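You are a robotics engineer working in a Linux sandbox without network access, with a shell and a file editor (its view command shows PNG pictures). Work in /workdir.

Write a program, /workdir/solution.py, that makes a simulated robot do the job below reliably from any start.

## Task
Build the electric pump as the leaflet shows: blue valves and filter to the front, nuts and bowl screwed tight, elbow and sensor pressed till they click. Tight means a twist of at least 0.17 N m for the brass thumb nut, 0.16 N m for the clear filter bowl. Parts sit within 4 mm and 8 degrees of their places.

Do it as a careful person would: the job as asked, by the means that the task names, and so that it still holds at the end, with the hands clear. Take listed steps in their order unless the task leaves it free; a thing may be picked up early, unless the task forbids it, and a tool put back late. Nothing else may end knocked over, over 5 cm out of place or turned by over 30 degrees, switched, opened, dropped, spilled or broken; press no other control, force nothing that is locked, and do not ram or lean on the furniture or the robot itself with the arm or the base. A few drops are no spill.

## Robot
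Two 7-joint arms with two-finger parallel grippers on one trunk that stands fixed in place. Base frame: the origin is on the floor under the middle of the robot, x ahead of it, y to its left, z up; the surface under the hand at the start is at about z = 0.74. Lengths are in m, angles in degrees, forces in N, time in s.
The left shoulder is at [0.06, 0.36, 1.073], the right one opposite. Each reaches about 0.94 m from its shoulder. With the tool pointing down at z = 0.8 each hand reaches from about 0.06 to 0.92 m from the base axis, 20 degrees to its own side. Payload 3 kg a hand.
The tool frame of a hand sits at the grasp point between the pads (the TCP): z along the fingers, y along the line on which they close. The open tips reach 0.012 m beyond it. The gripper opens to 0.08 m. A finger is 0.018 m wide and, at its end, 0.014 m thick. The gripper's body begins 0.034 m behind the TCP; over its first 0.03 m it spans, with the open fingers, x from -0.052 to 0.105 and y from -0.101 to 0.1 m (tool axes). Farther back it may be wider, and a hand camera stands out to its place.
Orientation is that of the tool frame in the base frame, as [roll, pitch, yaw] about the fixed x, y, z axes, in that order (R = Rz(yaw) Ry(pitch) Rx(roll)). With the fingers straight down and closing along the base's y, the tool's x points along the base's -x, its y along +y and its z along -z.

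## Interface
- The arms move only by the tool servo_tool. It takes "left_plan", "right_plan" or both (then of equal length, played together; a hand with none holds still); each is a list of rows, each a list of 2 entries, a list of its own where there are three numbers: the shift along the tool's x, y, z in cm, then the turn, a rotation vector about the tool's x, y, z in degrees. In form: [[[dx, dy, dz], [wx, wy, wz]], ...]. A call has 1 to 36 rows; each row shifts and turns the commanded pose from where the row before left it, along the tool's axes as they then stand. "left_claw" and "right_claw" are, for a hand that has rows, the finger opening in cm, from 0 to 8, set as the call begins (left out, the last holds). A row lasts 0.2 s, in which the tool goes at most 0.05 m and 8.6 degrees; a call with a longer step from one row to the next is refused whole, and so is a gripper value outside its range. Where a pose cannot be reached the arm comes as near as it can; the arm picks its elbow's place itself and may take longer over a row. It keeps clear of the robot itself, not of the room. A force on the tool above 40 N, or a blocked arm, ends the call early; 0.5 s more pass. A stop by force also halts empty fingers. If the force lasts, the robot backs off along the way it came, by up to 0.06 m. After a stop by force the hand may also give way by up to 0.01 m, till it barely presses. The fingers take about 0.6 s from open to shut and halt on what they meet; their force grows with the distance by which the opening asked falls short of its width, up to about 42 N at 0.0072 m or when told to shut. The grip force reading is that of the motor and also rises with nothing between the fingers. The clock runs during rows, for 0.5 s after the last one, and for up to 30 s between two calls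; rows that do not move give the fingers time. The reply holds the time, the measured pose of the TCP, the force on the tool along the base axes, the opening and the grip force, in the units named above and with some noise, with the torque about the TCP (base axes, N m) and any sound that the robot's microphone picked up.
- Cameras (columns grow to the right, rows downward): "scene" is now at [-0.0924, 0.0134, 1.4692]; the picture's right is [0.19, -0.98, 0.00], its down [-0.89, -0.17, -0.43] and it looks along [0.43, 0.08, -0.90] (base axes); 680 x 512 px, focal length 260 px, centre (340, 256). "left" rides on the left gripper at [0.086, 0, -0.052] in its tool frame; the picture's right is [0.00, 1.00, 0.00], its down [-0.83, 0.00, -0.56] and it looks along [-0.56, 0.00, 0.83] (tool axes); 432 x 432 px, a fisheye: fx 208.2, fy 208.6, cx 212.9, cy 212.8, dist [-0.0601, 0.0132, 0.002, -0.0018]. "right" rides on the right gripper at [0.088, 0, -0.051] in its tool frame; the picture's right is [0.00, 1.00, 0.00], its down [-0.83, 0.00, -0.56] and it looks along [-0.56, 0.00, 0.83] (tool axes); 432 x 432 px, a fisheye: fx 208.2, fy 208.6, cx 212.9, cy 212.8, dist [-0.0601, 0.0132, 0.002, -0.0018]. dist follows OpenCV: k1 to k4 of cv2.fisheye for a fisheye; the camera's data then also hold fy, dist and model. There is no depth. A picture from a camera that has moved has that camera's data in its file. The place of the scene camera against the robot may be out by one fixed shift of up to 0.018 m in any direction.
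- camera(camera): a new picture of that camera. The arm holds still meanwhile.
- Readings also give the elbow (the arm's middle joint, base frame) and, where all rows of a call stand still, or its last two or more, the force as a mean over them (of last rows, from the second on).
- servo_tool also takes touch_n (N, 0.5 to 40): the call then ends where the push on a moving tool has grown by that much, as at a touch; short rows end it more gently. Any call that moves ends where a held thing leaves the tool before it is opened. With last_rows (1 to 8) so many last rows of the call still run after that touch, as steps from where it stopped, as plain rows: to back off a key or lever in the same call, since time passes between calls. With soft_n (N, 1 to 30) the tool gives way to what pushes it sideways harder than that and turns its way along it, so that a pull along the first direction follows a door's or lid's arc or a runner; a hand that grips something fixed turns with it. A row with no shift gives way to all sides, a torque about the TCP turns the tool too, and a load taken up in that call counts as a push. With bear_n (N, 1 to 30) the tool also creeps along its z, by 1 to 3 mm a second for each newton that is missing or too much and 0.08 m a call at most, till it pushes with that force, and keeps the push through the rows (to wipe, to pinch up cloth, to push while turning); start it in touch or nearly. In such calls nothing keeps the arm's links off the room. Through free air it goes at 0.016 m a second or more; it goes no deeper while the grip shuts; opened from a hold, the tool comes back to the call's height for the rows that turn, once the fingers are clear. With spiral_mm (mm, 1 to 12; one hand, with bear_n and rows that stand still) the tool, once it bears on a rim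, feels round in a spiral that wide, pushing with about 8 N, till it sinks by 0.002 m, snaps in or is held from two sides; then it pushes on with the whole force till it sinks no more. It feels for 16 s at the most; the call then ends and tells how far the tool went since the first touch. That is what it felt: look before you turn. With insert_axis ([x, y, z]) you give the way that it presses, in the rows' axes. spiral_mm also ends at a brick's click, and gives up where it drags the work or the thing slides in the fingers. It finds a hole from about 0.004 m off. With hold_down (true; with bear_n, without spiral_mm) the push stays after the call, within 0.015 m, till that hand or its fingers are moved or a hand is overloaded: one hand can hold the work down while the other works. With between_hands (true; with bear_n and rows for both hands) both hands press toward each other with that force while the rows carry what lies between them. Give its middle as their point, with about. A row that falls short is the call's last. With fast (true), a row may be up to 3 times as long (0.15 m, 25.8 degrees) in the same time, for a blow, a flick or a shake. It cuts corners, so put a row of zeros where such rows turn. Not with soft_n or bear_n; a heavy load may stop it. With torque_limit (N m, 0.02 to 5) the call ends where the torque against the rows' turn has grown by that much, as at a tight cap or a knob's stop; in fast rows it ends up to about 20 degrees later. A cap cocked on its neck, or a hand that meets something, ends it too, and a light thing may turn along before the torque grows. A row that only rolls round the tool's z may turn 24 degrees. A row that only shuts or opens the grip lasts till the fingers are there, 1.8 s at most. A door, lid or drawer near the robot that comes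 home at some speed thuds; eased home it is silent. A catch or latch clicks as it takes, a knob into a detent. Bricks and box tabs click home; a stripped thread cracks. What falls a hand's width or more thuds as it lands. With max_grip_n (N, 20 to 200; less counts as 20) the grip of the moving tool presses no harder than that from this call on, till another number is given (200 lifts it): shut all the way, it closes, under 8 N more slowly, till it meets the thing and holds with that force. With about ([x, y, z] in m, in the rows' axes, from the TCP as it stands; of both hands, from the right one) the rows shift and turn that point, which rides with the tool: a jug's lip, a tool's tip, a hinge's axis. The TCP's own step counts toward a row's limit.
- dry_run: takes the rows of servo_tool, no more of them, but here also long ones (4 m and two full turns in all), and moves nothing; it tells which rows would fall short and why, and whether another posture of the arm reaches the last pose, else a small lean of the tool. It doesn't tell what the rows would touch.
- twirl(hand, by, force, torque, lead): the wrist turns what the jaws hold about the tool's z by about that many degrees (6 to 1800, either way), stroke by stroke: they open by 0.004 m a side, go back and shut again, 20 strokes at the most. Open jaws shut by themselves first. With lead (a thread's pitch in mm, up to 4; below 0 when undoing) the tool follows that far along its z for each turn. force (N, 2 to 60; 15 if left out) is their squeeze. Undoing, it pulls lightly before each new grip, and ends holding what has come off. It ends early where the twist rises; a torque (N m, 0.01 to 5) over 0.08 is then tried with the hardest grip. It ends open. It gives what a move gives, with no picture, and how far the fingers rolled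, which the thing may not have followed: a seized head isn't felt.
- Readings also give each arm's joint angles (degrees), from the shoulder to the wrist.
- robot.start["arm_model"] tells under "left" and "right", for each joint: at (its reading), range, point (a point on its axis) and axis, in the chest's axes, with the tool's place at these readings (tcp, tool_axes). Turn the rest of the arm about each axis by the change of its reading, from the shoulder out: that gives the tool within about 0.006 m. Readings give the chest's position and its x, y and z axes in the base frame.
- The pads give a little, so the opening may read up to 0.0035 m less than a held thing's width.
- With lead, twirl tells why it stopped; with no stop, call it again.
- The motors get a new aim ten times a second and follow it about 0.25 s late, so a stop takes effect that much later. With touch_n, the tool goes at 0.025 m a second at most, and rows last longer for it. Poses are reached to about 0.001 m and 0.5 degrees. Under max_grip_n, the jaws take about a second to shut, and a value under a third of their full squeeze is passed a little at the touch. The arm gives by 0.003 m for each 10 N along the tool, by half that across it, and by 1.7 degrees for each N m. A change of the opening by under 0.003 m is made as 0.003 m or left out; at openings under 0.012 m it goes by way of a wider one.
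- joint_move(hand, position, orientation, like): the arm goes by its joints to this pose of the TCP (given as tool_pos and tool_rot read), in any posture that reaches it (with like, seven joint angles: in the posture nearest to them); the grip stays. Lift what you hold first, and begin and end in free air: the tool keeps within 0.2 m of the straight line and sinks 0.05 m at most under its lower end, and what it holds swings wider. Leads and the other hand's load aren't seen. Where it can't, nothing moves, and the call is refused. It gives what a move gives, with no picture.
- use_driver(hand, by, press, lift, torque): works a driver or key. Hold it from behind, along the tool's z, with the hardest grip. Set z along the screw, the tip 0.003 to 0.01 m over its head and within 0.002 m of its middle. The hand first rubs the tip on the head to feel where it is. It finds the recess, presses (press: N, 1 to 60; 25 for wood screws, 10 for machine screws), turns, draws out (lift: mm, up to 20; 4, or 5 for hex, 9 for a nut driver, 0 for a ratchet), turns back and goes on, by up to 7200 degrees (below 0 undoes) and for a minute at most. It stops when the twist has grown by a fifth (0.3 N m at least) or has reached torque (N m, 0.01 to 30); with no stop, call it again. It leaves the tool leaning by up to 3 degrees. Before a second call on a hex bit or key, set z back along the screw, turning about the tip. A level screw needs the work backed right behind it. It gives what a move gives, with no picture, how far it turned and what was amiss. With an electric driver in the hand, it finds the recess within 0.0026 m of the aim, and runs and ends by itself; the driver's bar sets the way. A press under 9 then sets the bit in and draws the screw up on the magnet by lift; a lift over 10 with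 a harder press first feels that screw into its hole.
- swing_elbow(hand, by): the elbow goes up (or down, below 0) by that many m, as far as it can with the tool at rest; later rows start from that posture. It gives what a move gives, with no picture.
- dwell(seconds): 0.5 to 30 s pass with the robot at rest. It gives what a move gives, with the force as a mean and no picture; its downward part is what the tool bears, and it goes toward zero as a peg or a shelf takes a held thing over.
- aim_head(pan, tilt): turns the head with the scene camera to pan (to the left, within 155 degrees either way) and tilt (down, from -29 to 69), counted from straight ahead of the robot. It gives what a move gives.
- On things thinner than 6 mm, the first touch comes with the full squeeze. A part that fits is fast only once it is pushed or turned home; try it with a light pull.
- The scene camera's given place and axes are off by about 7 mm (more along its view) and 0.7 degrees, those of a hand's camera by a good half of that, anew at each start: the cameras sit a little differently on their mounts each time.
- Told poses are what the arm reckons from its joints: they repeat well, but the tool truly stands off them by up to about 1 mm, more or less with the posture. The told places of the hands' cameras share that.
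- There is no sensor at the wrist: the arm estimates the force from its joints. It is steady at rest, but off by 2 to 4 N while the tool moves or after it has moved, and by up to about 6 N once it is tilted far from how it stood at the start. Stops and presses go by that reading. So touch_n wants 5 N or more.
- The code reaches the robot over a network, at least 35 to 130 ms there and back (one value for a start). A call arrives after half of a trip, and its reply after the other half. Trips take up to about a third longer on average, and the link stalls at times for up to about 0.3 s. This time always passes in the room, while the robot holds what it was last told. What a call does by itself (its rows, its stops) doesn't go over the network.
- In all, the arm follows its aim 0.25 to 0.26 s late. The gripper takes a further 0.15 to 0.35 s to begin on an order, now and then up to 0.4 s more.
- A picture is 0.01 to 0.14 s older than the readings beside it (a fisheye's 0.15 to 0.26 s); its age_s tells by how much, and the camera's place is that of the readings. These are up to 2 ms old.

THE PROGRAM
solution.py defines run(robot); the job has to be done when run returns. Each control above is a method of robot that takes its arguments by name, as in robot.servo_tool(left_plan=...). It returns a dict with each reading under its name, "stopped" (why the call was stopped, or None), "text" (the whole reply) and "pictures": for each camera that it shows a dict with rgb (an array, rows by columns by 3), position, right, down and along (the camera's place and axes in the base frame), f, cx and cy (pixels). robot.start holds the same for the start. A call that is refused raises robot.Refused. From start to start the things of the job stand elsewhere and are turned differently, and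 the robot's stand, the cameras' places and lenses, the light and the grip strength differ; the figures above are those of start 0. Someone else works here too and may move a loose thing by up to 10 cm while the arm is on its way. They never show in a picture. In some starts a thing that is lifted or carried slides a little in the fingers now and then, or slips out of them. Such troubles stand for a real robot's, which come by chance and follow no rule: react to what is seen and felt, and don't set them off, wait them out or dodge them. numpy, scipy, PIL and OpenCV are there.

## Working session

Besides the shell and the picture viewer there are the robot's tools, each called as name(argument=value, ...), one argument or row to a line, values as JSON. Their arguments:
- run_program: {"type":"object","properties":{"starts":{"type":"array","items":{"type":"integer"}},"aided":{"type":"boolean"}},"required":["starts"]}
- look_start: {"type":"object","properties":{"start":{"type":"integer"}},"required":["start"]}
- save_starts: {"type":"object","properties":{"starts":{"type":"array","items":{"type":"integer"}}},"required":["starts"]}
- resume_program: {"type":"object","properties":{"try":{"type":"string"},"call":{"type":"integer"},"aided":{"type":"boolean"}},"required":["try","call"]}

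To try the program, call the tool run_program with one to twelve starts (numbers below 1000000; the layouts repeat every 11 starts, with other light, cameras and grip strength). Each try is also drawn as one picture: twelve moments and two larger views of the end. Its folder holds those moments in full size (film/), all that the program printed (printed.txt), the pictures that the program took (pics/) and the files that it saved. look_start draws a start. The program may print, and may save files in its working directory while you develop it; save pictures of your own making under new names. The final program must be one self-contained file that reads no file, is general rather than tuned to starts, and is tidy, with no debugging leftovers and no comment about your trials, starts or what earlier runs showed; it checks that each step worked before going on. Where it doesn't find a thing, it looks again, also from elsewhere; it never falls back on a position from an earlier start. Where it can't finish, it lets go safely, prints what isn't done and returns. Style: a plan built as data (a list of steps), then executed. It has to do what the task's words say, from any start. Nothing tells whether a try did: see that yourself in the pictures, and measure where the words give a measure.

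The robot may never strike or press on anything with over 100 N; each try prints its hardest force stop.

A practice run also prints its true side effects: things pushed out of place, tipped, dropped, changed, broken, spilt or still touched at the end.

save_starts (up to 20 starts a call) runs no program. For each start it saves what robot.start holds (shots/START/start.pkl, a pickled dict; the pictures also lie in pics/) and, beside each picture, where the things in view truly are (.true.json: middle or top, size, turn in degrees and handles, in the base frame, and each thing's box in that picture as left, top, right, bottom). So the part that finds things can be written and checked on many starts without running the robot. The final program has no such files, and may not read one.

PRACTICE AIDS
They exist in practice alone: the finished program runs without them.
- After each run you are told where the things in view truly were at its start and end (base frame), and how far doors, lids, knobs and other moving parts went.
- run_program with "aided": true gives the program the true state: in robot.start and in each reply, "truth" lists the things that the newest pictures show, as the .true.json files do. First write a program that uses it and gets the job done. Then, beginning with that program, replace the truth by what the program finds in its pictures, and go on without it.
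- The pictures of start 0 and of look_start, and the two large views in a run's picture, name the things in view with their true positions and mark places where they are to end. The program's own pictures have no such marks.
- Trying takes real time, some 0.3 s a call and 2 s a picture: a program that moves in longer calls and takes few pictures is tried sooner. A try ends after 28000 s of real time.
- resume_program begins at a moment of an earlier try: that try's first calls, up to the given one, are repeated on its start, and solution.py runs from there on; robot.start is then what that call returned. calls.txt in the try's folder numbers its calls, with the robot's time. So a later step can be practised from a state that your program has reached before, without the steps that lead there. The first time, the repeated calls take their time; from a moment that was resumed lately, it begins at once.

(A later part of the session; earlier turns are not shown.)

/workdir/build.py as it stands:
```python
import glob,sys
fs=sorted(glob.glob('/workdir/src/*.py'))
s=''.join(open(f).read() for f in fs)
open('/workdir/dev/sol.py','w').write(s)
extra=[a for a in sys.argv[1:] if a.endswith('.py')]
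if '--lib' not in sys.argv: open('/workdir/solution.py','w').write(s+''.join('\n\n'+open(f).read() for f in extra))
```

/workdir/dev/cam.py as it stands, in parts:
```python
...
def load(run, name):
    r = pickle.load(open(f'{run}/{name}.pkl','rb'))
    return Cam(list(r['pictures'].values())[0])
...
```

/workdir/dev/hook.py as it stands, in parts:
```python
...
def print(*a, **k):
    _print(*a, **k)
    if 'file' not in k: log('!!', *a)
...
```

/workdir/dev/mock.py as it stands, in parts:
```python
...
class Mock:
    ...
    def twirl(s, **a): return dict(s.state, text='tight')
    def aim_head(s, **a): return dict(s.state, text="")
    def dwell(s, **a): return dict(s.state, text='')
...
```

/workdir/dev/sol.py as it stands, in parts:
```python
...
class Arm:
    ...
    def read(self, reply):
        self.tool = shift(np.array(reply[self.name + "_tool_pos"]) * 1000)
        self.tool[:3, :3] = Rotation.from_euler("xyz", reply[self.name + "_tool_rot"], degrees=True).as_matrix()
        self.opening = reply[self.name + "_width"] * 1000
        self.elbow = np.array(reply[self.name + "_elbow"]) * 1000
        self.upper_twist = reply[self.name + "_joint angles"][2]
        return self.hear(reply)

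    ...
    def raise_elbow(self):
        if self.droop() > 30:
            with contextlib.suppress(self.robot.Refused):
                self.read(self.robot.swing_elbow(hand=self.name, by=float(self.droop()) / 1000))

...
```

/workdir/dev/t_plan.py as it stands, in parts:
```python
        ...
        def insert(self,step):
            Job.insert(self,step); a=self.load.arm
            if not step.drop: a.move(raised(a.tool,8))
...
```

```bash
cd /workdir/dev; export OMP_NUM_THREADS=1 OPENBLAS_NUM_THREADS=1; python3 - <<'E'
import pickle,numpy as np
for s in (308,313,316,317):
    a=pickle.load(open(f'/tmp/cal_bak/{s}_found.pk','rb')); b=pickle.load(open(f'cal/{s}_found.pk','rb'))
    for n,p,sc in b:
        m=min([x for x in a if x[0]==n],key=lambda x:np.linalg.norm(x[1][:3,3]-p[:3,3]))
        d=np.linalg.norm(m[1][:3,3]-p[:3,3]); ang=np.degrees(np.arccos(np.clip(m[1][:3,2]@p[:3,2],-1,1)))
        if d>2 or ang>8: print(s%11,n,round(d,1),round(ang),round(m[2],2),round(sc,2))
E
cp /tmp/cal_bak/*_found.pk cal/
python3 - <<'E'
import sys; sys.path.insert(0,'/workdir/dev')
s=open('/workdir/dev/mock.py').read()
if 'swing_elbow' not in s:
    s=s.replace("    def aim_head(","    def swing_elbow(s, **a): return dict(s.state, text='')\n    def aim_head(")
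    open('/workdir/dev/mock.py','w').write(s)
E
cd ..; python3 build.py --lib; cd dev; (time timeout 450 python3 t_plan.py 7 10) 2>&1 | tail
```

```text
10 cpu 83 t 678.1 hubL2(0,0) beaR5(0,0) houL10(20,20) diaR5(10,10) pisR5(10,10) pisL8(20,20) plaR3(0,0) valL4(0,0) valL4(0,0) valL4(0,0) valR5(10,10) heaL4(10,10) nutL5(0,0) nutL5(0,0) filL1(0,0) bowR2(0,0) elbL1(0,0) senL3(0,0)
7 cpu 105 t 686.0 hubR8(40,40) cpu12 beaR5(0,0) houR7(10,10) diaR5(10,10) pisL5(0,0) SLIDE piston left [20. -0.] c7 lean 5 pisR10(30,30) cpu29 plaL7(10,10) valL4(0,0) valL4(0,0) valL4(0,0) valR5(10,10) heaL3(10,10) nutL5(0,0) nutL5(0,0) filL1(0,0) bowR1(0,0) elbL1(0,0) senL3(0,0)

real	1m46.161s
user	3m6.279s
sys	0m1.957s
```

```bash
cd /workdir; python3 build.py; wc solution.py; grep -n " $" solution.py | head; awk 'length>135' solution.py | wc -l; python3 -m pyflakes solution.py 2>&1 | head; grep -n "open(\|pickle\|truth\|debug\|TODO" solution.py; grep -n "^ *#" solution.py | grep -v -- "-----" | cut -c1-170; sed -n 1,30p solution.py
```

```text
  2343  14608 119813 solution.py
5
python3.13: No module named pyflakes
258:# How the materials look: mean, spread and correlation of lightness, redness and blueness (log scale).
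390:# The motor stand.  Its frame is the pump's: origin on the motor plate, x to the right, y to the back.
690:# Scores of a match between a shape and the pictures.
919:# The table's front edge, the walls and the place of the other kit, in the pump's frame.
995:# Where a hand waits, seen from its shoulder, and the joint angles that it is to have there.
1598:# The cost of a transfer above which a part is rather set down on the way, and the cost of doing so.
1600:# How far the mat may be drawn from its place for a while, to the side and to the front.
1762:# Places of the tool from which to look: x and y in the pump's frame, height over the table, yaw, opening.
1769:# Where to begin the search: for the stand from the mat, for each arm's leaflet from the stand.
1771:# The force of a touch; how high a part may stay over its seat; how far it may be turned there, and be twisted at a time.
1773:# How many moves a step may take, and how often the whole job may come to a part that cannot be taken.
"""Builds the electric pump of the leaflet.

Lengths are in mm and angles in degrees; a pose is a 4 x 4 matrix in the base frame unless
its name says otherwise.  Every part is described by a few solids.  The same description is
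used to find the part in pictures, to choose a grasp and to keep the hands clear of it.
"""
import collections
import contextlib
import copy
import functools
import itertools
from dataclasses import dataclass, field, replace

import cv2
import numpy as np
from scipy.spatial.transform import Rotation


# ---------------------------------------------------------------- poses

X, Y, Z = np.eye(3)
DOWN = np.diag([-1.0, 1.0, -1.0, 1.0])


class Trouble(Exception):
    """Something did not go as it should."""


def unit(v):
    return v / np.maximum(np.linalg.norm(v, axis=-1, keepdims=True), 1e-9)
```

```bash
cd /workdir; cat src/b_models.py
```

```text
# ---------------------------------------------------------------- the kit

# How the materials look: mean, spread and correlation of lightness, redness and blueness (log scale).
COLOURS = [
    ("wood", (4.38, 0.36, -0.47), (0.241, 0.036, 0.057), (-0.2, 0.2, -0.6)),
    ("wood", (4.73, 0.33, -0.41), (0.166, 0.034, 0.046), (0.0, 0.0, -0.3)),
    ("mat", (4.79, -0.16, -0.12), (0.223, 0.022, 0.018), (0.0, -0.1, 0.1)),
    ("brass", (4.36, 0.25, -0.81), (0.306, 0.115, 0.229), (-0.3, 0.4, -0.8)),
    ("brass", (5.00, 0.16, -0.64), (0.231, 0.107, 0.209), (-0.3, 0.2, -0.9)),
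    ("orange", (4.42, 0.61, -0.76), (0.286, 0.084, 0.181), (-0.3, 0.4, -0.8)),
    ("orange", (4.86, 0.54, -0.52), (0.180, 0.060, 0.090), (-0.3, 0.5, -0.5)),
    ("steel", (4.64, 0.09, -0.10), (0.267, 0.033, 0.039), (-0.2, 0.4, -0.5)),
    ("grey", (4.28, 0.12, -0.12), (0.377, 0.076, 0.081), (-0.5, 0.5, -0.9)),
    ("grey", (4.54, 0.04, -0.05), (0.226, 0.022, 0.024), (0.0, 0.1, -0.1)),
    ("black", (3.59, 0.07, -0.07), (0.235, 0.033, 0.029), (-0.1, 0.1, 0.2)),
    ("black", (3.61, 0.02, -0.14), (0.429, 0.132, 0.075), (-0.5, 0.2, -0.7)),
    ("cream", (4.96, 0.13, -0.29), (0.242, 0.025, 0.031), (-0.1, 0.3, -0.2)),
    ("cream", (4.60, 0.18, -0.31), (0.393, 0.074, 0.097), (-0.5, 0.6, -0.7)),
    ("white", (5.00, 0.04, -0.10), (0.315, 0.054, 0.029), (0.4, 0.3, -0.1)),
    ("clear", (4.91, -0.02, -0.06), (0.191, 0.044, 0.040), (0.0, 0.1, -0.7)),
    ("clear", (4.70, -0.05, -0.08), (0.258, 0.037, 0.029), (0.4, 0.5, 0.4)),
    ("blue", (4.28, -0.32, 0.40), (0.342, 0.101, 0.072), (0.7, -0.3, -0.7)),
    ("blue", (4.36, -0.24, 0.18), (0.331, 0.063, 0.105), (0.5, -0.3, -0.7)),
    ("red", (4.24, 0.86, -0.14), (0.335, 0.133, 0.047), (-0.4, 0.5, -0.1)),
    ("red", (4.34, 0.42, -0.13), (0.350, 0.215, 0.031), (-0.3, 0.4, -0.3)),
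    ("green", (4.23, -0.59, -0.53), (0.297, 0.146, 0.118), (0.5, 0.2, 0.7)),
    ("board", (4.59, 0.19, -0.31), (0.307, 0.044, 0.059), (-0.4, 0.3, -0.8)),
    ("motor", (3.96, -0.19, 0.12), (0.283, 0.095, 0.081), (-0.1, 0.4, -0.8)),
    ("gauze", (4.49, -0.07, -0.12), (0.258, 0.043, 0.032), (0.4, 0.3, 0.3)),
    ("chrome", (4.67, 0.25, -0.12), (0.275, 0.112, 0.049), (-0.3, 0.5, -0.6)),
    ("chrome", (4.24, 0.33, -0.33), (0.286, 0.052, 0.119), (-0.3, 0.6, -0.6)),
    ("seal", (4.69, 0.31, -0.11), (0.274, 0.089, 0.050), (-0.6, 0.6, -0.7)),
    ("paper", (4.92, 0.09, -0.13), (0.301, 0.031, 0.040), (-0.3, 0.4, -0.5)),
]
PAINTS = list(dict.fromkeys(row[0] for row in COLOURS))
BACKGROUND = {"wood": 0.4, "mat": 0.25, "paper": 0.06}

STUDS = [(-42, 0), (42, 0)]
SIDEWAYS = turn(Y, 90)


@dataclass(frozen=True)
class Hold:
    """Where the pads may close on a part: a stretch of its z, seen along the closing line."""
    width: float
    z: tuple
    at: tuple = (0, 0)
    closing: tuple = None
    length: float = 0
    cost: float = 0


@dataclass(frozen=True, eq=False)
class Kind:
    """A kind of part.  Its z points up as it sits in the pump, with the foot at zero.

    The rests are the tilts and rolls at which it lies on level ground; at the propped ones it leans on an edge.
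    """
    name: str
    shape: Shape
    paints: tuple
    holds: tuple
    rests: tuple
    turns: int = 0
    two_faced: bool = False
    propped: tuple = ()


def slab(height, paint):
    return [block(104, 56, 0, height, paint, corner=6, step=3)] + [d for at in STUDS for d in bore(3.3, 0, height, at)]


def tilts(*angles):
    return tuple((a, 0) for a in angles)


def valve(paint):
    shape = Shape(cylinder(3.4, 0, 6.4, paint, step=1.2), cylinder(7.6, 6.4, 8.4, paint, step=1.2),
                  cylinder(6.2, 8.4, 16.6, paint, step=1.2))
    return Kind(paint + " valve", shape, (paint,), (Hold(12.4, (8.4, 16.6)), Hold(15.2, (6.4, 8.4), cost=5)),
                tilts(0, 101, 180), propped=tilts(35, 75, 125))


HUB = Kind("hub", Shape(cylinder(13.2, 0, 2.8, "brass"), cylinder(10.4, 2.8, 16.5, "brass"), *bore(4.4, 0, 16.5)),
           ("brass",), (Hold(20.8, (7.5, 16.5)),), tilts(0, 101, 180), propped=tilts(30, 75, 125, 160))
BEARING = Kind("bearing", Shape(cylinder(17.5, 0, 10.8, "chrome", step=1.5),
                                *[disc(r, z, paint, under=z == 0) for z in (0, 10.8)
                                  for r, paint in ((15.4, "seal"), (13.3, "chrome"), (11, None))]),
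               ("seal", "chrome"), (Hold(35, (0, 10.8)),), tilts(0, 90), two_faced=True, propped=tilts(20, 40))
HOUSING = Kind("housing", Shape(*slab(19.7, "grey"), *bore(19.7, 0, 19.7)),
               ("grey",), (Hold(56, (0, 19.7), closing=(90,), length=90),), tilts(0, 90), 2, True)
DIAPHRAGM = Kind("diaphragm", Shape(*slab(4.8, "black"), *bore(8.4, 0, 4.8, (-16, 0)), *bore(8.4, 0, 4.8, (16, 0))),
                 ("black",), (Hold(56, (0, 4.8), closing=(90,), length=90),), tilts(0), 2, True)
PISTON = Kind("piston", Shape(cylinder(7.6, 0, 5, "orange"), cylinder(11.9, 5, 14.6, "orange")),
              ("orange",), (Hold(24, (5, 14.6)),), tilts(0, 90, 180, 49), propped=tilts(20, 160))
PLATE = Kind("valve plate", Shape(*slab(17.8, "cream"),
                                  *[disc(r, 17.8, paint, (x, y)) for x in (-16, 16)
                                    for y, ring in ((-12, "blue"), (12, "red")) for r, paint in ((9, ring), (3.5, None))],
                                  *[disc(13, 0, at=(x, 0), under=True) for x in (-16, 16)]),
             ("cream", "blue", "red"), (Hold(56, (0, 17.8), closing=(90,), length=90),), tilts(0, 180, 90, -90), 1)
BLUE_VALVE, RED_VALVE = valve("blue"), valve("red")
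BARB = shift(0, -48, 10) @ inverse(SIDEWAYS)
HEAD = Kind("pump head", Shape(*slab(19.8, "black"), cylinder(11, 19.8, 26.8, "black"), disc(6.3, 26.8),
                               cylinder(14, 0, 27.4, "black", (0, 41)), disc(13.9, 27.4, "red", (0, 41)),
                               disc(9.3, 27.4, None, (0, 41)),
                               cylinder(21.3, 0, 23, "black", (0, -48)), cylinder(17.2, 23, 31.3, "black", (0, -48)),
                               disc(13.3, 31.3, at=(0, -48)),
                               cylinder(7, 21.5, 26, "blue", frame=BARB), cylinder(5, 26, 41.5, "black", frame=BARB)),
            ("black",), (Hold(56, (0, 19.8), (36, 0), (90,), 20),), tilts(0, 177), 1)
NUT = Kind("thumb nut", Shape(cylinder(7.3, 0, 5, "brass"), cylinder(12.5, 5, 14.6, "brass"), *bore(3.2, 0, 14.6)),
           ("brass",), (Hold(25, (5, 14.6)),), tilts(0, 90, 180, 44), propped=tilts(20, 160))
FILTER = Kind("filter", Shape(cylinder(12.8, 0, 35.8, "gauze"),
                              *[disc(r, z, paint, under=z == 0) for z in (0, 35.8)
                                for r, paint in ((12.75, "white"), (10.4, None))]),
              ("white", "gauze"), (Hold(25, (16, 35.8)), Hold(25, (8, 28), cost=1)), tilts(0, 90), two_faced=True,
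              propped=tilts(75))
BOWL = Kind("bowl", Shape(cylinder(21.3, 0, 8, "gauze"), cylinder(21.5, 8, 35.3, "clear", lines="ts"), disc(18, 0, under=True)),
            ("clear",), (Hold(43, (16, 35.3)), Hold(43, (9, 27), cost=1)), tilts(0, 90, 180), propped=tilts(12, 75, 105, 168))
SPOUT = shift(0, 0, 30.5) @ SIDEWAYS
ELBOW = Kind("elbow", Shape(cylinder(7.5, 0, 14, "white"), cylinder(11.1, 14, 38.8, "white"),
                            cylinder(7, 12, 16, "red", frame=SPOUT), cylinder(5.5, 16, 32, "white", frame=SPOUT)),
             ("white",), (Hold(22.2, (14, 38.8), closing=(90, 75, 105)), Hold(22.2, (14, 23), closing=(0,), cost=3),
                          Hold(44, (26, 35), (10.8, 0), (10, -10), cost=2)),
             ((0, 0), (90, -10), (-90, 10), (180, 0)), 1,
             propped=((160, -90), (70, -10), (110, -10), (-70, 10), (-110, 10), (90, -35), (-90, 35), (90, 15), (-90, -15)))
SENSOR = Kind("sensor", Shape(cylinder(5.7, 0, 8, "brass"), cylinder(12.9, 8, 27.5, "green"),
                              *[block(5, 0.8, 27.5, 34, "brass", (0, y), step=0.6, lines="ts", firm=False) for y in (-5, 5)]),
              ("green",), (Hold(26, (8, 27.5), closing=tuple(range(0, 180, 30))),),
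              ((0, 0), (90, 0), (90, 45), (90, 90), (90, 135), (180, 0), (42, 0), (42, 90)), 2,
              propped=tilts(70, 110, 160))


# ---------------------------------------------------------------- the work place

# The motor stand.  Its frame is the pump's: origin on the motor plate, x to the right, y to the back.
STAND = Shape(block(103, 55.5, -4, 0, "steel", step=3), cylinder(3.8, 0, 14, "steel", lines="s"),
              *[cylinder(2.8, 0, 79.5, "steel", at, lines="s") for at in STUDS],
              cylinder(30, -80, -4, "motor", step=4, lines="bs"), block(140, 84, -100, -80, "board", step=4),
              *[disc(4, -80, "steel", (x, y)) for x in (-60, 60) for y in (-32, 32)])
STAND_HEIGHT = 101
TABLE_HEIGHT = 740
MAT_SIZE = (270, 310)
MAT_HEIGHT = 8
CUPS = [(7, 8, (x, -120)) for x in (-100, -45, 10, 65)] + [(11.5, 15, (100, -60)), (9, 8, (100, 5))]
CUP_FLOOR, RAILS = MAT_HEIGHT + 1.5, (-60, 110, MAT_HEIGHT + 8)
MAT = Shape(block(*MAT_SIZE, 0, MAT_HEIGHT, "mat", step=8, lines="t"),
            *[cylinder(r, MAT_HEIGHT, MAT_HEIGHT + h, None, at, lines="") for r, h, at in CUPS],
            *[block(4, 60, MAT_HEIGHT, MAT_HEIGHT + 8, None, (x, 110), lines="") for x in (-90, -30)])
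LEAFLET = Shape(block(428, 303, -2, 0, "paper", (0, 151.5), frame=turn(X, 60), step=8, lines="t"))
LEAFLET_ROOM = Shape(*[block(440, 204 - 5 * k, 0, 8.7 * (k + 1), None, (0, 98 + 2.5 * k), step=200) for k in range(32)])


def finger_pads(opening):
    return Shape(*[block(16.6, 8.15, -7, 8.3, "black", (0, side * (opening / 2 + 4)), step=1.2) for side in (1, -1)])


@functools.cache
def hand_screen(opening):
    """What a hand hides from its own camera."""
    parts = [block(length, outer - inner, z0, z1, None, (0, side * (opening + inner + outer) / 2), step=50)
             for length, inner, outer, z0, z1 in ((18, 0, 15, -8, 9.5), (22, 3, 26, -36, -8)) for side in (1, -1)]
    return Shape(*parts, block(40, 210, -120, -33, None, step=50))
```

```bash
cd /workdir; cp solution.py /tmp/solution_027.py; rm -rf /tmp/src_027; cp -r src /tmp/src_027; df -h /workdir | tail -1; free -g | head -2; ps aux | grep python | grep -v grep | head
```

```text
/dev/vda        252G  4.5G   77G   6% /
               total        used        free      shared  buff/cache   available
Mem:               3           0           3           0           0           3
```

run_program(
  starts=[495,496,497,498,499,500,501,502,503,504,505],
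  aided=false,
)

```text
start 495: the program ran to its end; ended at 1480 s after 485 calls; force stops 0; side effects: none; picture: runs/027_start495/film.png
truly, at the start (base frame, m): brass drive hub middle [0.642, 0.124, 0.748], turned -164.0 degrees; steel bearing middle [0.321, 0.017, 0.745], turned 134.0 degrees; grey drive housing middle [0.379, 0.153, 0.75], turned 95.0 degrees; black diaphragm middle [0.609, -0.03, 0.758], turned -90.0 degrees; orange piston middle [0.699, -0.171, 0.747], turned -136.0 degrees; orange piston middle [0.546, -0.106, 0.755], turned -2.0 degrees; cream valve plate middle [0.403, 0.329, 0.749], turned 86.0 degrees; blue inlet valve middle [0.387, 0.033, 0.755], turned -26.0 degrees; blue inlet valve middle [0.379, -0.1, 0.758], turned -90.0 degrees; red outlet valve middle [0.379, -0.045, 0.758], turned -90.0 degrees; red outlet valve middle [0.379, -0.155, 0.758], turned -90.0 degrees; black pump head middle [0.43, 0.482, 0.756], turned 70.0 degrees; gauze filter middle [0.584, -0.125, 0.766], turned -90.0 degrees; brass thumb nut middle [0.439, -0.125, 0.755], turned -90.0 degrees; brass thumb nut middle [0.504, -0.125, 0.755], turned -90.0 degrees; clear filter bowl middle [0.557, -0.181, 0.766], turned -16.0 degrees
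truly, at the end (base frame, m): grey drive housing middle [0.493, 0.16, 0.851], turned 90.0 degrees; black diaphragm middle [0.493, 0.16, 0.863], turned -90.0 degrees; cream valve plate middle [0.493, 0.16, 0.875], turned -90.0 degrees; black pump head middle [0.487, 0.159, 0.9], turned -90.0 degrees; gauze filter middle [0.445, 0.16, 0.92], turned 148.0 degrees; brass thumb nut middle [0.494, 0.118, 0.911], turned 148.0 degrees; brass thumb nut middle [0.494, 0.202, 0.911], turned 154.0 degrees; clear filter bowl middle [0.446, 0.159, 0.926], turned -70.0 degrees; white hose elbow middle [0.535, 0.149, 0.918], turned -89.0 degrees; green pressure sensor middle [0.494, 0.159, 0.918], turned 89.0 degrees
right blue valve: the blue valve lies otherwise than it seemed
right blue valve: the blue valve lies otherwise than it seemed
The pump is built.

start 496: the program ran to its end; ended at 2261 s after 755 calls; force stops 0; side effects: none; picture: runs/027_start496/film.png
truly, at the start (base frame, m): brass drive hub middle [0.586, 0.16, 0.748], turned 25.0 degrees; steel bearing middle [0.85, 0.168, 0.745], turned 16.0 degrees; grey drive housing middle [0.571, 0.256, 0.75], turned 33.0 degrees; black diaphragm middle [0.847, 0.013, 0.758], turned -90.0 degrees; orange piston middle [0.609, -0.231, 0.747], turned 99.0 degrees; orange piston middle [0.592, -0.15, 0.755], turned -127.0 degrees; cream valve plate middle [0.674, 0.391, 0.749], turned -99.0 degrees; blue inlet valve middle [0.617, 0.052, 0.758], turned -90.0 degrees; blue inlet valve middle [0.617, -0.058, 0.758], turned -90.0 degrees; red outlet valve middle [0.617, -0.003, 0.758], turned -90.0 degrees; red outlet valve middle [0.617, -0.113, 0.758], turned -90.0 degrees; black pump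 head middle [0.625, 0.609, 0.756], turned 151.0 degrees; gauze filter middle [0.822, -0.082, 0.766], turned -90.0 degrees; brass thumb nut middle [0.677, -0.082, 0.755], turned -90.0 degrees; brass thumb nut middle [0.742, -0.082, 0.755], turned -90.0 degrees; clear filter bowl middle [0.86, -0.157, 0.766], turned 158.0 degrees
truly, at the end (base frame, m): grey drive housing middle [0.695, 0.21, 0.851], turned 90.0 degrees; cream valve plate middle [0.694, 0.21, 0.875], turned -90.0 degrees; black pump head middle [0.688, 0.21, 0.9], turned -90.0 degrees; brass thumb nut middle [0.694, 0.252, 0.911], turned 104.0 degrees; brass thumb nut middle [0.694, 0.168, 0.911], turned 151.0 degrees; clear filter bowl middle [0.647, 0.21, 0.926], turned 80.0 degrees; white hose elbow middle [0.701, -0.069, 0.768], turned 0.0 degrees; green pressure sensor middle [0.744, -0.145, 0.762], turned -89.0 degrees
valve plate, blue rings to the front: the valve plate slipped out of the fingers
pump head, filter socket to the front: the pump head slipped out of the fingers
elbow in the rear port: the elbow slipped out of the fingers
Stopped: too many setbacks.  Not done: elbow in the rear port; sensor in the middle port.

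start 497: the program ran to its end; ended at 2817 s after 838 calls; force stops 1, the hardest at 40 N; side effects: none; picture: runs/027_start497/film.png
truly, at the start (base frame, m): brass drive hub middle [0.682, 0.057, 0.748], turned 71.0 degrees; steel bearing middle [0.837, 0.069, 0.745], turned 149.0 degrees; grey drive housing middle [0.607, 0.136, 0.75], turned -107.0 degrees; black diaphragm middle [0.888, -0.056, 0.758], turned -87.0 degrees; orange piston middle [0.634, -0.333, 0.747], turned 139.0 degrees; orange piston middle [0.77, -0.038, 0.755], turned 137.0 degrees; cream valve plate middle [0.647, 0.285, 0.749], turned 20.0 degrees; blue inlet valve middle [0.645, -0.047, 0.757], turned -18.0 degrees; blue inlet valve middle [0.656, -0.122, 0.757], turned -55.0 degrees; red outlet valve middle [0.659, -0.084, 0.758], turned -87.0 degrees; red outlet valve middle [0.666, -0.194, 0.758], turned -87.0 degrees; black pump head middle [0.66, 0.429, 0.756], turned 57.0 degrees; gauze filter middle [0.869, -0.152, 0.766], turned -87.0 degrees; brass thumb nut middle [0.724, -0.161, 0.755], turned -87.0 degrees; brass thumb nut middle [0.789, -0.157, 0.755], turned -87.0 degrees; clear filter bowl middle [0.897, -0.216, 0.766], turned -87.0 degrees
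truly, at the end (base frame, m): grey drive housing middle [0.745, 0.109, 0.851], turned -90.0 degrees; cream valve plate middle [0.745, 0.111, 0.875], turned -90.0 degrees; black pump head middle [0.738, 0.109, 0.9], turned -90.0 degrees; gauze filter middle [0.696, 0.11, 0.92], turned 66.0 degrees; brass thumb nut middle [0.744, 0.152, 0.911], turned 109.0 degrees; brass thumb nut middle [0.744, 0.068, 0.911], turned 63.0 degrees; clear filter bowl middle [0.697, 0.109, 0.926], turned 95.0 degrees; white hose elbow middle [0.786, 0.099, 0.918], turned -90.0 degrees; green pressure sensor middle [0.745, 0.109, 0.918], turned -93.0 degrees
bearing on the hub: the bearing lies otherwise than it seemed
bearing on the hub: the bearing is no longer there
bearing on the hub: the bearing is no longer there
diaphragm on the housing: the diaphragm is no longer there
diaphragm on the housing: the diaphragm lies otherwise than it seemed
diaphragm on the housing: the diaphragm lies otherwise than it seemed
diaphragm on the housing: the diaphragm lies otherwise than it seemed
diaphragm on the housing: the diaphragm lies otherwise than it seemed
diaphragm on the housing: the diaphragm lies otherwise than it seemed
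diaphragm on the housing: the diaphragm lies otherwise than it seemed
diaphragm on the housing: the diaphragm lies otherwise than it seemed
diaphragm on the housing: the diaphragm lies otherwise than it seemed
right piston: the fingers missed the piston
right piston: the piston did not stay in its seat
right piston: the piston does not find its way in
elbow in the rear port: there is no free way for the hand
The pump is built.

start 498: the program ran to its end; ended at 1661 s after 502 calls; force stops 1, the hardest at 40 N; side effects: none; picture: runs/027_start498/film.png
truly, at the start (base frame, m): brass drive hub middle [0.656, -0.328, 0.748], turned 139.0 degrees; steel bearing middle [0.902, -0.247, 0.745], turned 93.0 degrees; grey drive housing middle [0.61, 0.256, 0.75], turned -158.0 degrees; black diaphragm middle [0.809, -0.08, 0.758], turned -90.0 degrees; orange piston middle [0.803, 0.073, 0.747], turned 99.0 degrees; cream valve plate middle [0.583, 0.089, 0.749], turned 154.0 degrees; blue inlet valve middle [0.579, -0.04, 0.758], turned -90.0 degrees; blue inlet valve middle [0.553, -0.139, 0.755], turned -104.0 degrees; black pump head middle [0.641, 0.535, 0.756], turned -16.0 degrees; gauze filter middle [0.784, -0.175, 0.766], turned -90.0 degrees; brass thumb nut middle [0.639, -0.175, 0.755], turned -90.0 degrees; brass thumb nut middle [0.704, -0.175, 0.755], turned -90.0 degrees; clear filter bowl middle [0.809, -0.24, 0.766], turned -90.0 degrees; white hose elbow middle [0.639, -0.251, 0.769], turned -90.0 degrees; green pressure sensor middle [0.704, -0.24, 0.762], turned -90.0 degrees; chrome spout middle [0.629, -0.47, 0.758], turned -90.0 degrees
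truly, at the end (base frame, m): grey drive housing middle [0.695, 0.109, 0.851], turned -90.0 degrees; black diaphragm middle [0.694, 0.109, 0.863], turned -91.0 degrees; cream valve plate middle [0.693, 0.109, 0.875], turned -90.0 degrees; black pump head middle [0.687, 0.11, 0.9], turned -90.0 degrees; gauze filter middle [0.646, 0.11, 0.92], turned -169.0 degrees; brass thumb nut middle [0.694, 0.152, 0.911], turned 103.0 degrees; brass thumb nut middle [0.694, 0.068, 0.911], turned -178.0 degrees; clear filter bowl middle [0.646, 0.11, 0.926], turned -82.0 degrees; white hose elbow middle [0.735, 0.1, 0.918], turned -89.0 degrees; green pressure sensor middle [0.694, 0.11, 0.918], turned 87.0 degrees
left piston: the piston slipped out of the fingers
left piston: the piston lies otherwise than it seemed
right piston: there is no way to take the piston
right piston: the piston lies otherwise than it seemed
right piston: the piston lies otherwise than it seemed
right piston: the piston lies otherwise than it seemed
right piston: the piston lies otherwise than it seemed
right blue valve: the blue valve lies otherwise than it seemed
The pump is built.

start 499: the program ran to its end; ended at 1278 s after 406 calls; force stops 0; side effects: none; picture: runs/027_start499/film.png
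truly, at the start (base frame, m): brass drive hub middle [0.845, -0.149, 0.748], turned 114.0 degrees; steel bearing middle [0.551, 0.152, 0.745], turned -22.0 degrees; grey drive housing middle [0.591, 0.45, 0.75], turned 138.0 degrees; black diaphragm middle [0.759, -0.03, 0.758], turned -90.0 degrees; orange piston middle [0.607, -0.045, 0.755], turned -34.0 degrees; orange piston middle [0.482, 0.085, 0.747], turned 170.0 degrees; cream valve plate middle [0.619, 0.29, 0.749], turned -74.0 degrees; blue inlet valve middle [0.545, 0.015, 0.757], turned 24.0 degrees; blue inlet valve middle [0.529, -0.1, 0.758], turned -90.0 degrees; red outlet valve middle [0.529, -0.045, 0.758], turned -90.0 degrees; red outlet valve middle [0.529, -0.155, 0.758], turned -90.0 degrees; black pump head middle [0.609, 0.602, 0.756], turned 12.0 degrees; gauze filter middle [0.734, -0.125, 0.766], turned -90.0 degrees; brass thumb nut middle [0.589, -0.125, 0.755], turned -90.0 degrees; brass thumb nut middle [0.654, -0.125, 0.755], turned -90.0 degrees; clear filter bowl middle [0.759, -0.19, 0.766], turned -90.0 degrees
truly, at the end (base frame, m): grey drive housing middle [0.643, 0.16, 0.851], turned 90.0 degrees; black diaphragm middle [0.644, 0.16, 0.863], turned -90.0 degrees; cream valve plate middle [0.644, 0.16, 0.875], turned -89.0 degrees; black pump head middle [0.638, 0.16, 0.9], turned -90.0 degrees; gauze filter middle [0.596, 0.161, 0.92], turned -170.0 degrees; brass thumb nut middle [0.644, 0.118, 0.911], turned 101.0 degrees; brass thumb nut middle [0.644, 0.202, 0.911], turned 155.0 degrees; clear filter bowl middle [0.597, 0.16, 0.926], turned -45.0 degrees; white hose elbow middle [0.685, 0.149, 0.918], turned -91.0 degrees; green pressure sensor middle [0.645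, 0.16, 0.918], turned 88.0 degrees
The pump is built.

start 500: the program ran to its end; ended at 1673 s after 522 calls; force stops 0; side effects: none; picture: runs/027_start500/film.png
truly, at the start (base frame, m): brass drive hub middle [0.597, -0.302, 0.754], turned 171.0 degrees; steel bearing middle [0.761, -0.016, 0.752], turned -113.0 degrees; grey drive housing middle [0.668, 0.323, 0.75], turned -69.0 degrees; black diaphragm middle [0.84, -0.093, 0.758], turned -88.0 degrees; orange piston middle [0.533, -0.085, 0.747], turned 67.0 degrees; cream valve plate middle [0.576, 0.106, 0.749], turned 136.0 degrees; blue inlet valve middle [0.613, -0.17, 0.758], turned -88.0 degrees; black pump head middle [0.62, 0.551, 0.756], turned 47.0 degrees; gauze filter middle [0.818, -0.189, 0.766], turned -88.0 degrees; brass thumb nut middle [0.674, -0.193, 0.755], turned -88.0 degrees; brass thumb nut middle [0.74, -0.209, 0.755], turned -103.0 degrees; clear filter bowl middle [0.845, -0.253, 0.766], turned -88.0 degrees; white hose elbow middle [0.676, -0.269, 0.769], turned -88.0 degrees; green pressure sensor middle [0.741, -0.256, 0.762], turned -88.0 degrees
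truly, at the end (base frame, m): grey drive housing middle [0.694, 0.109, 0.851], turned -90.0 degrees; black diaphragm middle [0.694, 0.109, 0.863], turned -90.0 degrees; cream valve plate middle [0.694, 0.109, 0.875], turned -90.0 degrees; black pump head middle [0.687, 0.109, 0.9], turned -90.0 degrees; gauze filter middle [0.646, 0.109, 0.92], turned -163.0 degrees; brass thumb nut middle [0.694, 0.152, 0.911], turned 107.0 degrees; brass thumb nut middle [0.694, 0.068, 0.911], turned 124.0 degrees; clear filter bowl middle [0.646, 0.109, 0.926], turned -5.0 degrees; white hose elbow middle [0.735, 0.099, 0.918], turned -91.0 degrees; green pressure sensor middle [0.694, 0.109, 0.918], turned 89.0 degrees
bearing on the hub: the bearing lies otherwise than it seemed
filter in its socket: the filter does not sit right
The pump is built.

start 501: the program ran to its end; ended at 1531 s after 525 calls; force stops 0; side effects: none; picture: runs/027_start501/film.png
truly, at the start (base frame, m): brass drive hub middle [0.445, 0.089, 0.748], turned -145.0 degrees; steel bearing middle [0.796, -0.093, 0.745], turned -13.0 degrees; grey drive housing middle [0.486, 0.277, 0.75], turned -107.0 degrees; black diaphragm middle [0.709, -0.03, 0.758], turned -90.0 degrees; orange piston middle [0.415, -0.006, 0.747], turned -176.0 degrees; orange piston middle [0.587, -0.303, 0.747], turned -161.0 degrees; cream valve plate middle [0.606, 0.344, 0.749], turned -89.0 degrees; blue inlet valve middle [0.479, 0.01, 0.758], turned -90.0 degrees; blue inlet valve middle [0.479, -0.1, 0.758], turned -90.0 degrees; red outlet valve middle [0.461, -0.029, 0.755], turned 43.0 degrees; red outlet valve middle [0.479, -0.155, 0.758], turned -90.0 degrees; black pump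 head middle [0.533, 0.528, 0.756], turned 15.0 degrees; gauze filter middle [0.711, -0.117, 0.766], turned -25.0 degrees; brass thumb nut middle [0.539, -0.125, 0.755], turned -90.0 degrees; brass thumb nut middle [0.604, -0.125, 0.755], turned -90.0 degrees; clear filter bowl middle [0.709, -0.19, 0.766], turned -90.0 degrees
truly, at the end (base frame, m): grey drive housing middle [0.594, 0.161, 0.851], turned -90.0 degrees; black diaphragm middle [0.594, 0.159, 0.863], turned -90.0 degrees; cream valve plate middle [0.593, 0.16, 0.875], turned -90.0 degrees; black pump head middle [0.588, 0.16, 0.9], turned -90.0 degrees; gauze filter middle [0.547, 0.16, 0.92], turned -34.0 degrees; brass thumb nut middle [0.594, 0.202, 0.911], turned 106.0 degrees; brass thumb nut middle [0.594, 0.118, 0.911], turned 152.0 degrees; clear filter bowl middle [0.547, 0.16, 0.926], turned -37.0 degrees; white hose elbow middle [0.636, 0.149, 0.918], turned -90.0 degrees; green pressure sensor middle [0.595, 0.16, 0.918], turned 89.0 degrees
bearing on the hub: the bearing slipped out of the fingers
left red valve: the red valve lies otherwise than it seemed
left red valve: the red valve slipped out of the fingers
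left blue valve: the blue valve slipped out of the fingers
The pump is built.

start 502: the program ran to its end; ended at 1415 s after 442 calls; force stops 0; side effects: none; picture: runs/027_start502/film.png
truly, at the start (base frame, m): brass drive hub middle [0.5, 0.29, 0.748], turned 127.0 degrees; steel bearing middle [0.368, 0.223, 0.745], turned -115.0 degrees; grey drive housing middle [0.347, 0.33, 0.75], turned -104.0 degrees; black diaphragm middle [0.601, -0.022, 0.758], turned -83.0 degrees; orange piston middle [0.593, 0.168, 0.747], turned 127.0 degrees; orange piston middle [0.453, -0.025, 0.755], turned 152.0 degrees; cream valve plate middle [0.465, 0.394, 0.749], turned -107.0 degrees; blue inlet valve middle [0.368, -0.009, 0.758], turned -83.0 degrees; blue inlet valve middle [0.381, -0.118, 0.758], turned -83.0 degrees; red outlet valve middle [0.374, -0.064, 0.758], turned -83.0 degrees; red outlet valve middle [0.385, -0.155, 0.757], turned 114.0 degrees; black pump head middle [0.419, 0.575, 0.756], turned -6.0 degrees; gauze filter middle [0.587, -0.12, 0.766], turned -83.0 degrees; brass thumb nut middle [0.452, -0.125, 0.755], turned 137.0 degrees; brass thumb nut middle [0.508, -0.129, 0.755], turned -83.0 degrees; clear filter bowl middle [0.619, -0.181, 0.766], turned -83.0 degrees
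truly, at the end (base frame, m): grey drive housing middle [0.494, 0.16, 0.851], turned -90.0 degrees; cream valve plate middle [0.494, 0.16, 0.875], turned -89.0 degrees; black pump head middle [0.487, 0.161, 0.9], turned -90.0 degrees; gauze filter middle [0.446, 0.16, 0.92], turned 36.0 degrees; brass thumb nut middle [0.494, 0.118, 0.911], turned -22.0 degrees; brass thumb nut middle [0.494, 0.202, 0.911], turned 161.0 degrees; clear filter bowl middle [0.446, 0.161, 0.926], turned -51.0 degrees; white hose elbow middle [0.536, 0.15, 0.918], turned -87.0 degrees; green pressure sensor middle [0.494, 0.161, 0.918], turned 92.0 degrees
hub on the shaft: the hub is no longer there
The pump is built.

start 503: the program ran to its end; ended at 1385 s after 476 calls; force stops 0; side effects: none; picture: runs/027_start503/film.png
truly, at the start (base frame, m): brass drive hub middle [0.528, 0.146, 0.748], turned 28.0 degrees; steel bearing middle [0.266, 0.063, 0.745], turned 116.0 degrees; grey drive housing middle [0.315, 0.224, 0.75], turned -28.0 degrees; black diaphragm middle [0.559, 0.02, 0.758], turned -90.0 degrees; orange piston middle [0.652, -0.004, 0.747], turned -6.0 degrees; orange piston middle [0.36, 0.117, 0.747], turned 97.0 degrees; cream valve plate middle [0.329, 0.354, 0.749], turned -124.0 degrees; blue inlet valve middle [0.329, 0.06, 0.758], turned -90.0 degrees; blue inlet valve middle [0.329, -0.05, 0.758], turned -90.0 degrees; red outlet valve middle [0.32, 0.028, 0.755], turned -179.0 degrees; red outlet valve middle [0.329, -0.105, 0.758], turned -90.0 degrees; black pump head middle [0.38, 0.56, 0.756], turned -166.0 degrees; gauze filter middle [0.534, -0.075, 0.766], turned -90.0 degrees; brass thumb nut middle [0.389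, -0.075, 0.755], turned -90.0 degrees; brass thumb nut middle [0.454, -0.075, 0.755], turned -90.0 degrees; clear filter bowl middle [0.559, -0.14, 0.766], turned -90.0 degrees
truly, at the end (base frame, m): grey drive housing middle [0.444, 0.21, 0.851], turned 90.0 degrees; cream valve plate middle [0.444, 0.21, 0.875], turned -90.0 degrees; black pump head middle [0.438, 0.209, 0.9], turned -90.0 degrees; gauze filter middle [0.396, 0.208, 0.92], turned 30.0 degrees; brass thumb nut middle [0.444, 0.168, 0.911], turned 115.0 degrees; brass thumb nut middle [0.444, 0.252, 0.911], turned 154.0 degrees; clear filter bowl middle [0.397, 0.209, 0.926], turned -82.0 degrees; white hose elbow middle [0.486, 0.199, 0.918], turned -91.0 degrees; green pressure sensor middle [0.445, 0.209, 0.918], turned 88.0 degrees
left red valve: the red valve lies otherwise than it seemed
The pump is built.

start 504: the program ran to its end; ended at 1863 s after 572 calls; force stops 1, the hardest at 40 N; side effects: none; picture: runs/027_start504/film.png
truly, at the start (base frame, m): brass drive hub middle [0.611, -0.366, 0.748], turned 145.0 degrees; steel bearing middle [0.891, -0.139, 0.745], turned -169.0 degrees; grey drive housing middle [0.593, 0.34, 0.75], turned 42.0 degrees; black diaphragm middle [0.804, -0.074, 0.758], turned -90.0 degrees; orange piston middle [0.596, 0.183, 0.747], turned 38.0 degrees; orange piston middle [0.552, -0.339, 0.747], turned -93.0 degrees; cream valve plate middle [0.828, 0.088, 0.749], turned 172.0 degrees; blue inlet valve middle [0.56, -0.048, 0.757], turned 56.0 degrees; blue inlet valve middle [0.574, -0.146, 0.758], turned -90.0 degrees; red outlet valve middle [0.574, -0.091, 0.758], turned -90.0 degrees; red outlet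 valve middle [0.585, -0.224, 0.755], turned -25.0 degrees; black pump head middle [0.595, 0.484, 0.756], turned 86.0 degrees; gauze filter middle [0.779, -0.17, 0.766], turned -90.0 degrees; brass thumb nut middle [0.634, -0.171, 0.755], turned -90.0 degrees; brass thumb nut middle [0.699, -0.17, 0.755], turned -90.0 degrees; clear filter bowl middle [0.813, -0.223, 0.766], turned 111.0 degrees
truly, at the end (base frame, m): grey drive housing middle [0.693, 0.111, 0.851], turned 90.0 degrees; black diaphragm middle [0.693, 0.111, 0.863], turned 90.0 degrees; cream valve plate middle [0.693, 0.111, 0.875], turned -90.0 degrees; black pump head middle [0.688, 0.11, 0.9], turned -90.0 degrees; gauze filter middle [0.648, 0.109, 0.92], turned -60.0 degrees; brass thumb nut middle [0.694, 0.068, 0.911], turned 137.0 degrees; brass thumb nut middle [0.694, 0.152, 0.911], turned 91.0 degrees; clear filter bowl middle [0.647, 0.11, 0.926], turned 123.0 degrees; white hose elbow middle [0.736, 0.1, 0.918], turned -91.0 degrees; green pressure sensor middle [0.695, 0.11, 0.918], turned -90.0 degrees
bowl over the filter: the bowl lies otherwise than it seemed
The pump is built.

start 505: the program ran to its end; ended at 1236 s after 399 calls; force stops 0; side effects: none; picture: runs/027_start505/film.png
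truly, at the start (base frame, m): brass drive hub middle [0.317, -0.227, 0.748], turned -152.0 degrees; steel bearing middle [0.531, 0.01, 0.753], turned 106.0 degrees; grey drive housing middle [0.359, 0.169, 0.75], turned -74.0 degrees; black diaphragm middle [0.624, -0.035, 0.758], turned -91.0 degrees; orange piston middle [0.625, 0.123, 0.747], turned -10.0 degrees; orange piston middle [0.709, -0.07, 0.747], turned 114.0 degrees; cream valve plate middle [0.335, 0.319, 0.749], turned 81.0 degrees; blue inlet valve middle [0.395, 0.007, 0.758], turned -91.0 degrees; blue inlet valve middle [0.394, -0.103, 0.758], turned -91.0 degrees; red outlet valve middle [0.394, -0.048, 0.758], turned -91.0 degrees; red outlet valve middle [0.393, -0.158, 0.758], turned -91.0 degrees; black pump head middle [0.392, 0.465, 0.756], turned -168.0 degrees; gauze filter middle [0.591, -0.145, 0.766], turned 160.0 degrees; brass thumb nut middle [0.445, -0.143, 0.755], turned 96.0 degrees; brass thumb nut middle [0.519, -0.129, 0.755], turned -91.0 degrees; clear filter bowl middle [0.623, -0.195, 0.766], turned -91.0 degrees
truly, at the end (base frame, m): grey drive housing middle [0.493, 0.16, 0.851], turned -90.0 degrees; cream valve plate middle [0.493, 0.16, 0.875], turned -90.0 degrees; black pump head middle [0.486, 0.159, 0.9], turned -90.0 degrees; gauze filter middle [0.587, 0.142, 0.753], turned 91.0 degrees; brass thumb nut middle [0.494, 0.202, 0.911], turned -140.0 degrees; brass thumb nut middle [0.494, 0.118, 0.911], turned 152.0 degrees; clear filter bowl middle [0.623, -0.195, 0.766], turned -90.0 degrees; white hose elbow middle [0.453, -0.204, 0.769], turned -90.0 degrees; green pressure sensor middle [0.518, -0.194, 0.762], turned -90.0 degrees
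filter in its socket: the filter slipped out of the fingers
Stopped: no filter is to be found.  Not done: filter in its socket; bowl over the filter; elbow in the rear port; sensor in the middle port.
```

```bash
cd /workdir; ls runs/027_start496 runs/027_start496/pics | head -20; ls runs/027_start496/pics | wc -l; tail -60 runs/027_start496/calls.txt | cut -c1-220
```

```text
runs/027_start496:
calls.txt
film
film.png
pics
printed.txt
solution.py

runs/027_start496/pics:
000_left.json
000_left.png
000_right.json
000_right.png
000_scene.json
000_scene.png
003_left.json
003_left.png
006_left.json
006_left.png
009_left.json
348
696 2107.8 s servo_tool
697 2110.4 s servo_tool
698 2112.8 s servo_tool
699 2114.0 s servo_tool
700 2115.9 s servo_tool
701 2118.2 s servo_tool
702 2118.3 s camera
703 2119.3 s servo_tool
704 2122.2 s servo_tool
705 2125.2 s servo_tool
706 2126.4 s servo_tool
707 2128.6 s servo_tool
708 2149.0 s servo_tool
709 2149.1 s camera
710 2150.9 s servo_tool
711 2151.0 s camera
712 2153.9 s servo_tool
713 2156.5 s servo_tool
714 2158.9 s servo_tool
715 2160.2 s servo_tool
716 2162.0 s servo_tool
717 2164.1 s servo_tool
718 2164.3 s camera
719 2165.2 s servo_tool
720 2168.0 s servo_tool
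721 2170.9 s servo_tool
722 2172.1 s servo_tool
723 2174.3 s servo_tool
724 2191.3 s servo_tool
725 2191.4 s camera
726 2193.2 s servo_tool
727 2193.3 s camera
728 2196.1 s servo_tool
729 2198.7 s servo_tool
730 2201.3 s servo_tool
731 2202.5 s servo_tool
732 2204.4 s servo_tool
733 2206.5 s servo_tool
734 2206.6 s camera
735 2207.6 s servo_tool
736 2210.4 s servo_tool
737 2213.1 s servo_tool
738 2214.3 s servo_tool
739 2216.5 s servo_tool
740 2221.2 s servo_tool
741 2224.6 s joint_move
742 2229.2 s servo_tool
743 2229.3 s camera
744 2231.4 s servo_tool
745 2231.6 s camera
746 2235.2 s servo_tool
747 2238.1 s servo_tool
748 2241.2 s servo_tool
749 2249.0 s servo_tool
750 2251.2 s servo_tool
751 2254.4 s servo_tool
752 2254.5 s camera
753 2256.7 s servo_tool
754 2256.8 s camera
755 2261.2 s servo_tool
```

```bash
cd /workdir; tail -130 runs/027_start505/calls.txt | cut -c1-160 | head -60; ls runs/027_start505/pics | tail -130 | grep png | tr '\n' ' '; cat dev/rr.py
```

```text
270 659.0 s servo_tool
271 663.0 s servo_tool
272 663.1 s camera
273 664.2 s servo_tool
274 665.9 s servo_tool
275 671.1 s servo_tool
276 673.0 s servo_tool
277 675.2 s servo_tool
278 675.4 s camera
279 677.2 s servo_tool
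280 677.3 s camera
281 686.7 s servo_tool
282 686.8 s camera
283 688.6 s servo_tool
284 688.8 s camera
285 690.2 s servo_tool
286 692.8 s servo_tool
287 695.3 s servo_tool
288 697.0 s servo_tool
289 698.9 s servo_tool
290 705.9 s servo_tool
291 706.0 s camera
292 706.9 s servo_tool
293 708.6 s servo_tool
294 711.0 s servo_tool
295 715.9 s servo_tool
296 780.0 s twirl
297 842.9 s twirl
298 878.9 s twirl
299 880.0 s servo_tool
300 882.2 s servo_tool
301 887.4 s servo_tool
302 887.5 s camera
303 889.3 s servo_tool
304 889.5 s camera
305 890.7 s servo_tool
306 893.4 s servo_tool
307 896.0 s servo_tool
308 897.8 s servo_tool
309 899.6 s servo_tool
310 904.8 s servo_tool
311 904.9 s camera
312 905.8 s servo_tool
313 907.5 s servo_tool
314 909.9 s servo_tool
315 915.6 s servo_tool
316 980.1 s twirl
317 1043.5 s twirl
318 1079.8 s twirl
319 1080.8 s servo_tool
320 1083.1 s servo_tool
321 1093.2 s servo_tool
322 1093.4 s camera
323 1095.2 s servo_tool
324 1095.3 s camera
325 1096.7 s servo_tool
326 1099.1 s servo_tool
327 1101.6 s servo_tool
328 1103.5 s servo_tool
329 1105.3 s servo_tool
219_left.png 221_left.png 229_left.png 235_left.png 237_left.png 240_left.png 242_left.png 249_left.png 255_left.png 258_left.png 260_left.png 262_left.png 269_left.png 276_left.png 278_left.png 281_right.png 283_right.png 291_right.png 297_right.png 299_right.png 304_left.png 306_left.png 314_left.png 321_left.png 323_left.png 325_left.png 327_left.png 334_left.png 349_left.png 351_left.png 358_left.png 371_left.png 373_left.png 383_left.png 385_left.png 387_left.png 389_left.png 391_left.png 393_left.png 395_left.png 398_right.png 400_right.png 402_right.png 404_right.png 406_right.png 409_right.png 411_right.png 413_right.png 415_right.png 417_right.png 420_left.png 422_left.png 424_left.png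 426_left.png 428_left.png 430_left.png 432_left.png 434_left.png 437_right.png 439_right.png 441_right.png 443_right.png 446_right.png 448_right.png 450_right.png """access to a logged run"""
from util import *
import os, re, sol
NAMES={k.name:k for k in KINDS.values()}
class Run:
    def __init__(s,name):
        s.dir=glob.glob(f'/workdir/runs/*{name}')[-1]; s.meta=pickle.load(open(s.dir+'/meta.pk','rb'))
        fs=sorted((f for f in glob.glob(s.dir+'/pics/*.png') if re.search(r'/\d+_(left|right)\.png',f) and '/000_' not in f),key=lambda f:int(os.path.basename(f).split('_')[0]))
        s.files=dict(zip(sorted(s.meta),fs)); assert len(fs)==len(s.meta),(len(fs),len(s.meta))
        s.eyes={h:Eye(*e) for h,e in s.state(s.tags('step')[0])['eyes'].items()} if s.tags('step') else {h:Eye() for h in ('left','right')}
    def tags(s,t): return sorted(glob.glob(f'{s.dir}/s*_{t}.pk'))
    def state(s,f): return pickle.load(open(f if '/' in f else f'{s.dir}/{f}.pk','rb'))
    def pic(s,n):
        m=s.meta[n]; f=s.files[n]; d=json.load(open(f[:-3]+'json')); d['rgb']=cv2.imread(f)[...,::-1].copy()
        p=Picture(d,s.eyes[m['hand']],m['tool'],m['opening']); p.truth=m['truth']; p.n=n; p.hand=m['hand']; return p
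    def bench(s,st):
        if isinstance(st,str): st=s.state(st)
        b=Bench(st['pump'],st['mat'],PLAN); b.leaflets=st['leaf']
        b.loose=[Part(NAMES[n],p,sc) for n,p,sc in st['loose']]; b.built=[Part(NAMES[n],p,sc) for n,p,sc in st['built']]; return b
def truth_of(part,truth):
    ts=[t for t in truth if kind_of(t) is part.kind]
    return min(ts,key=lambda t:np.linalg.norm(np.array(t['centre'])*1000-part.centre)) if ts else None
```

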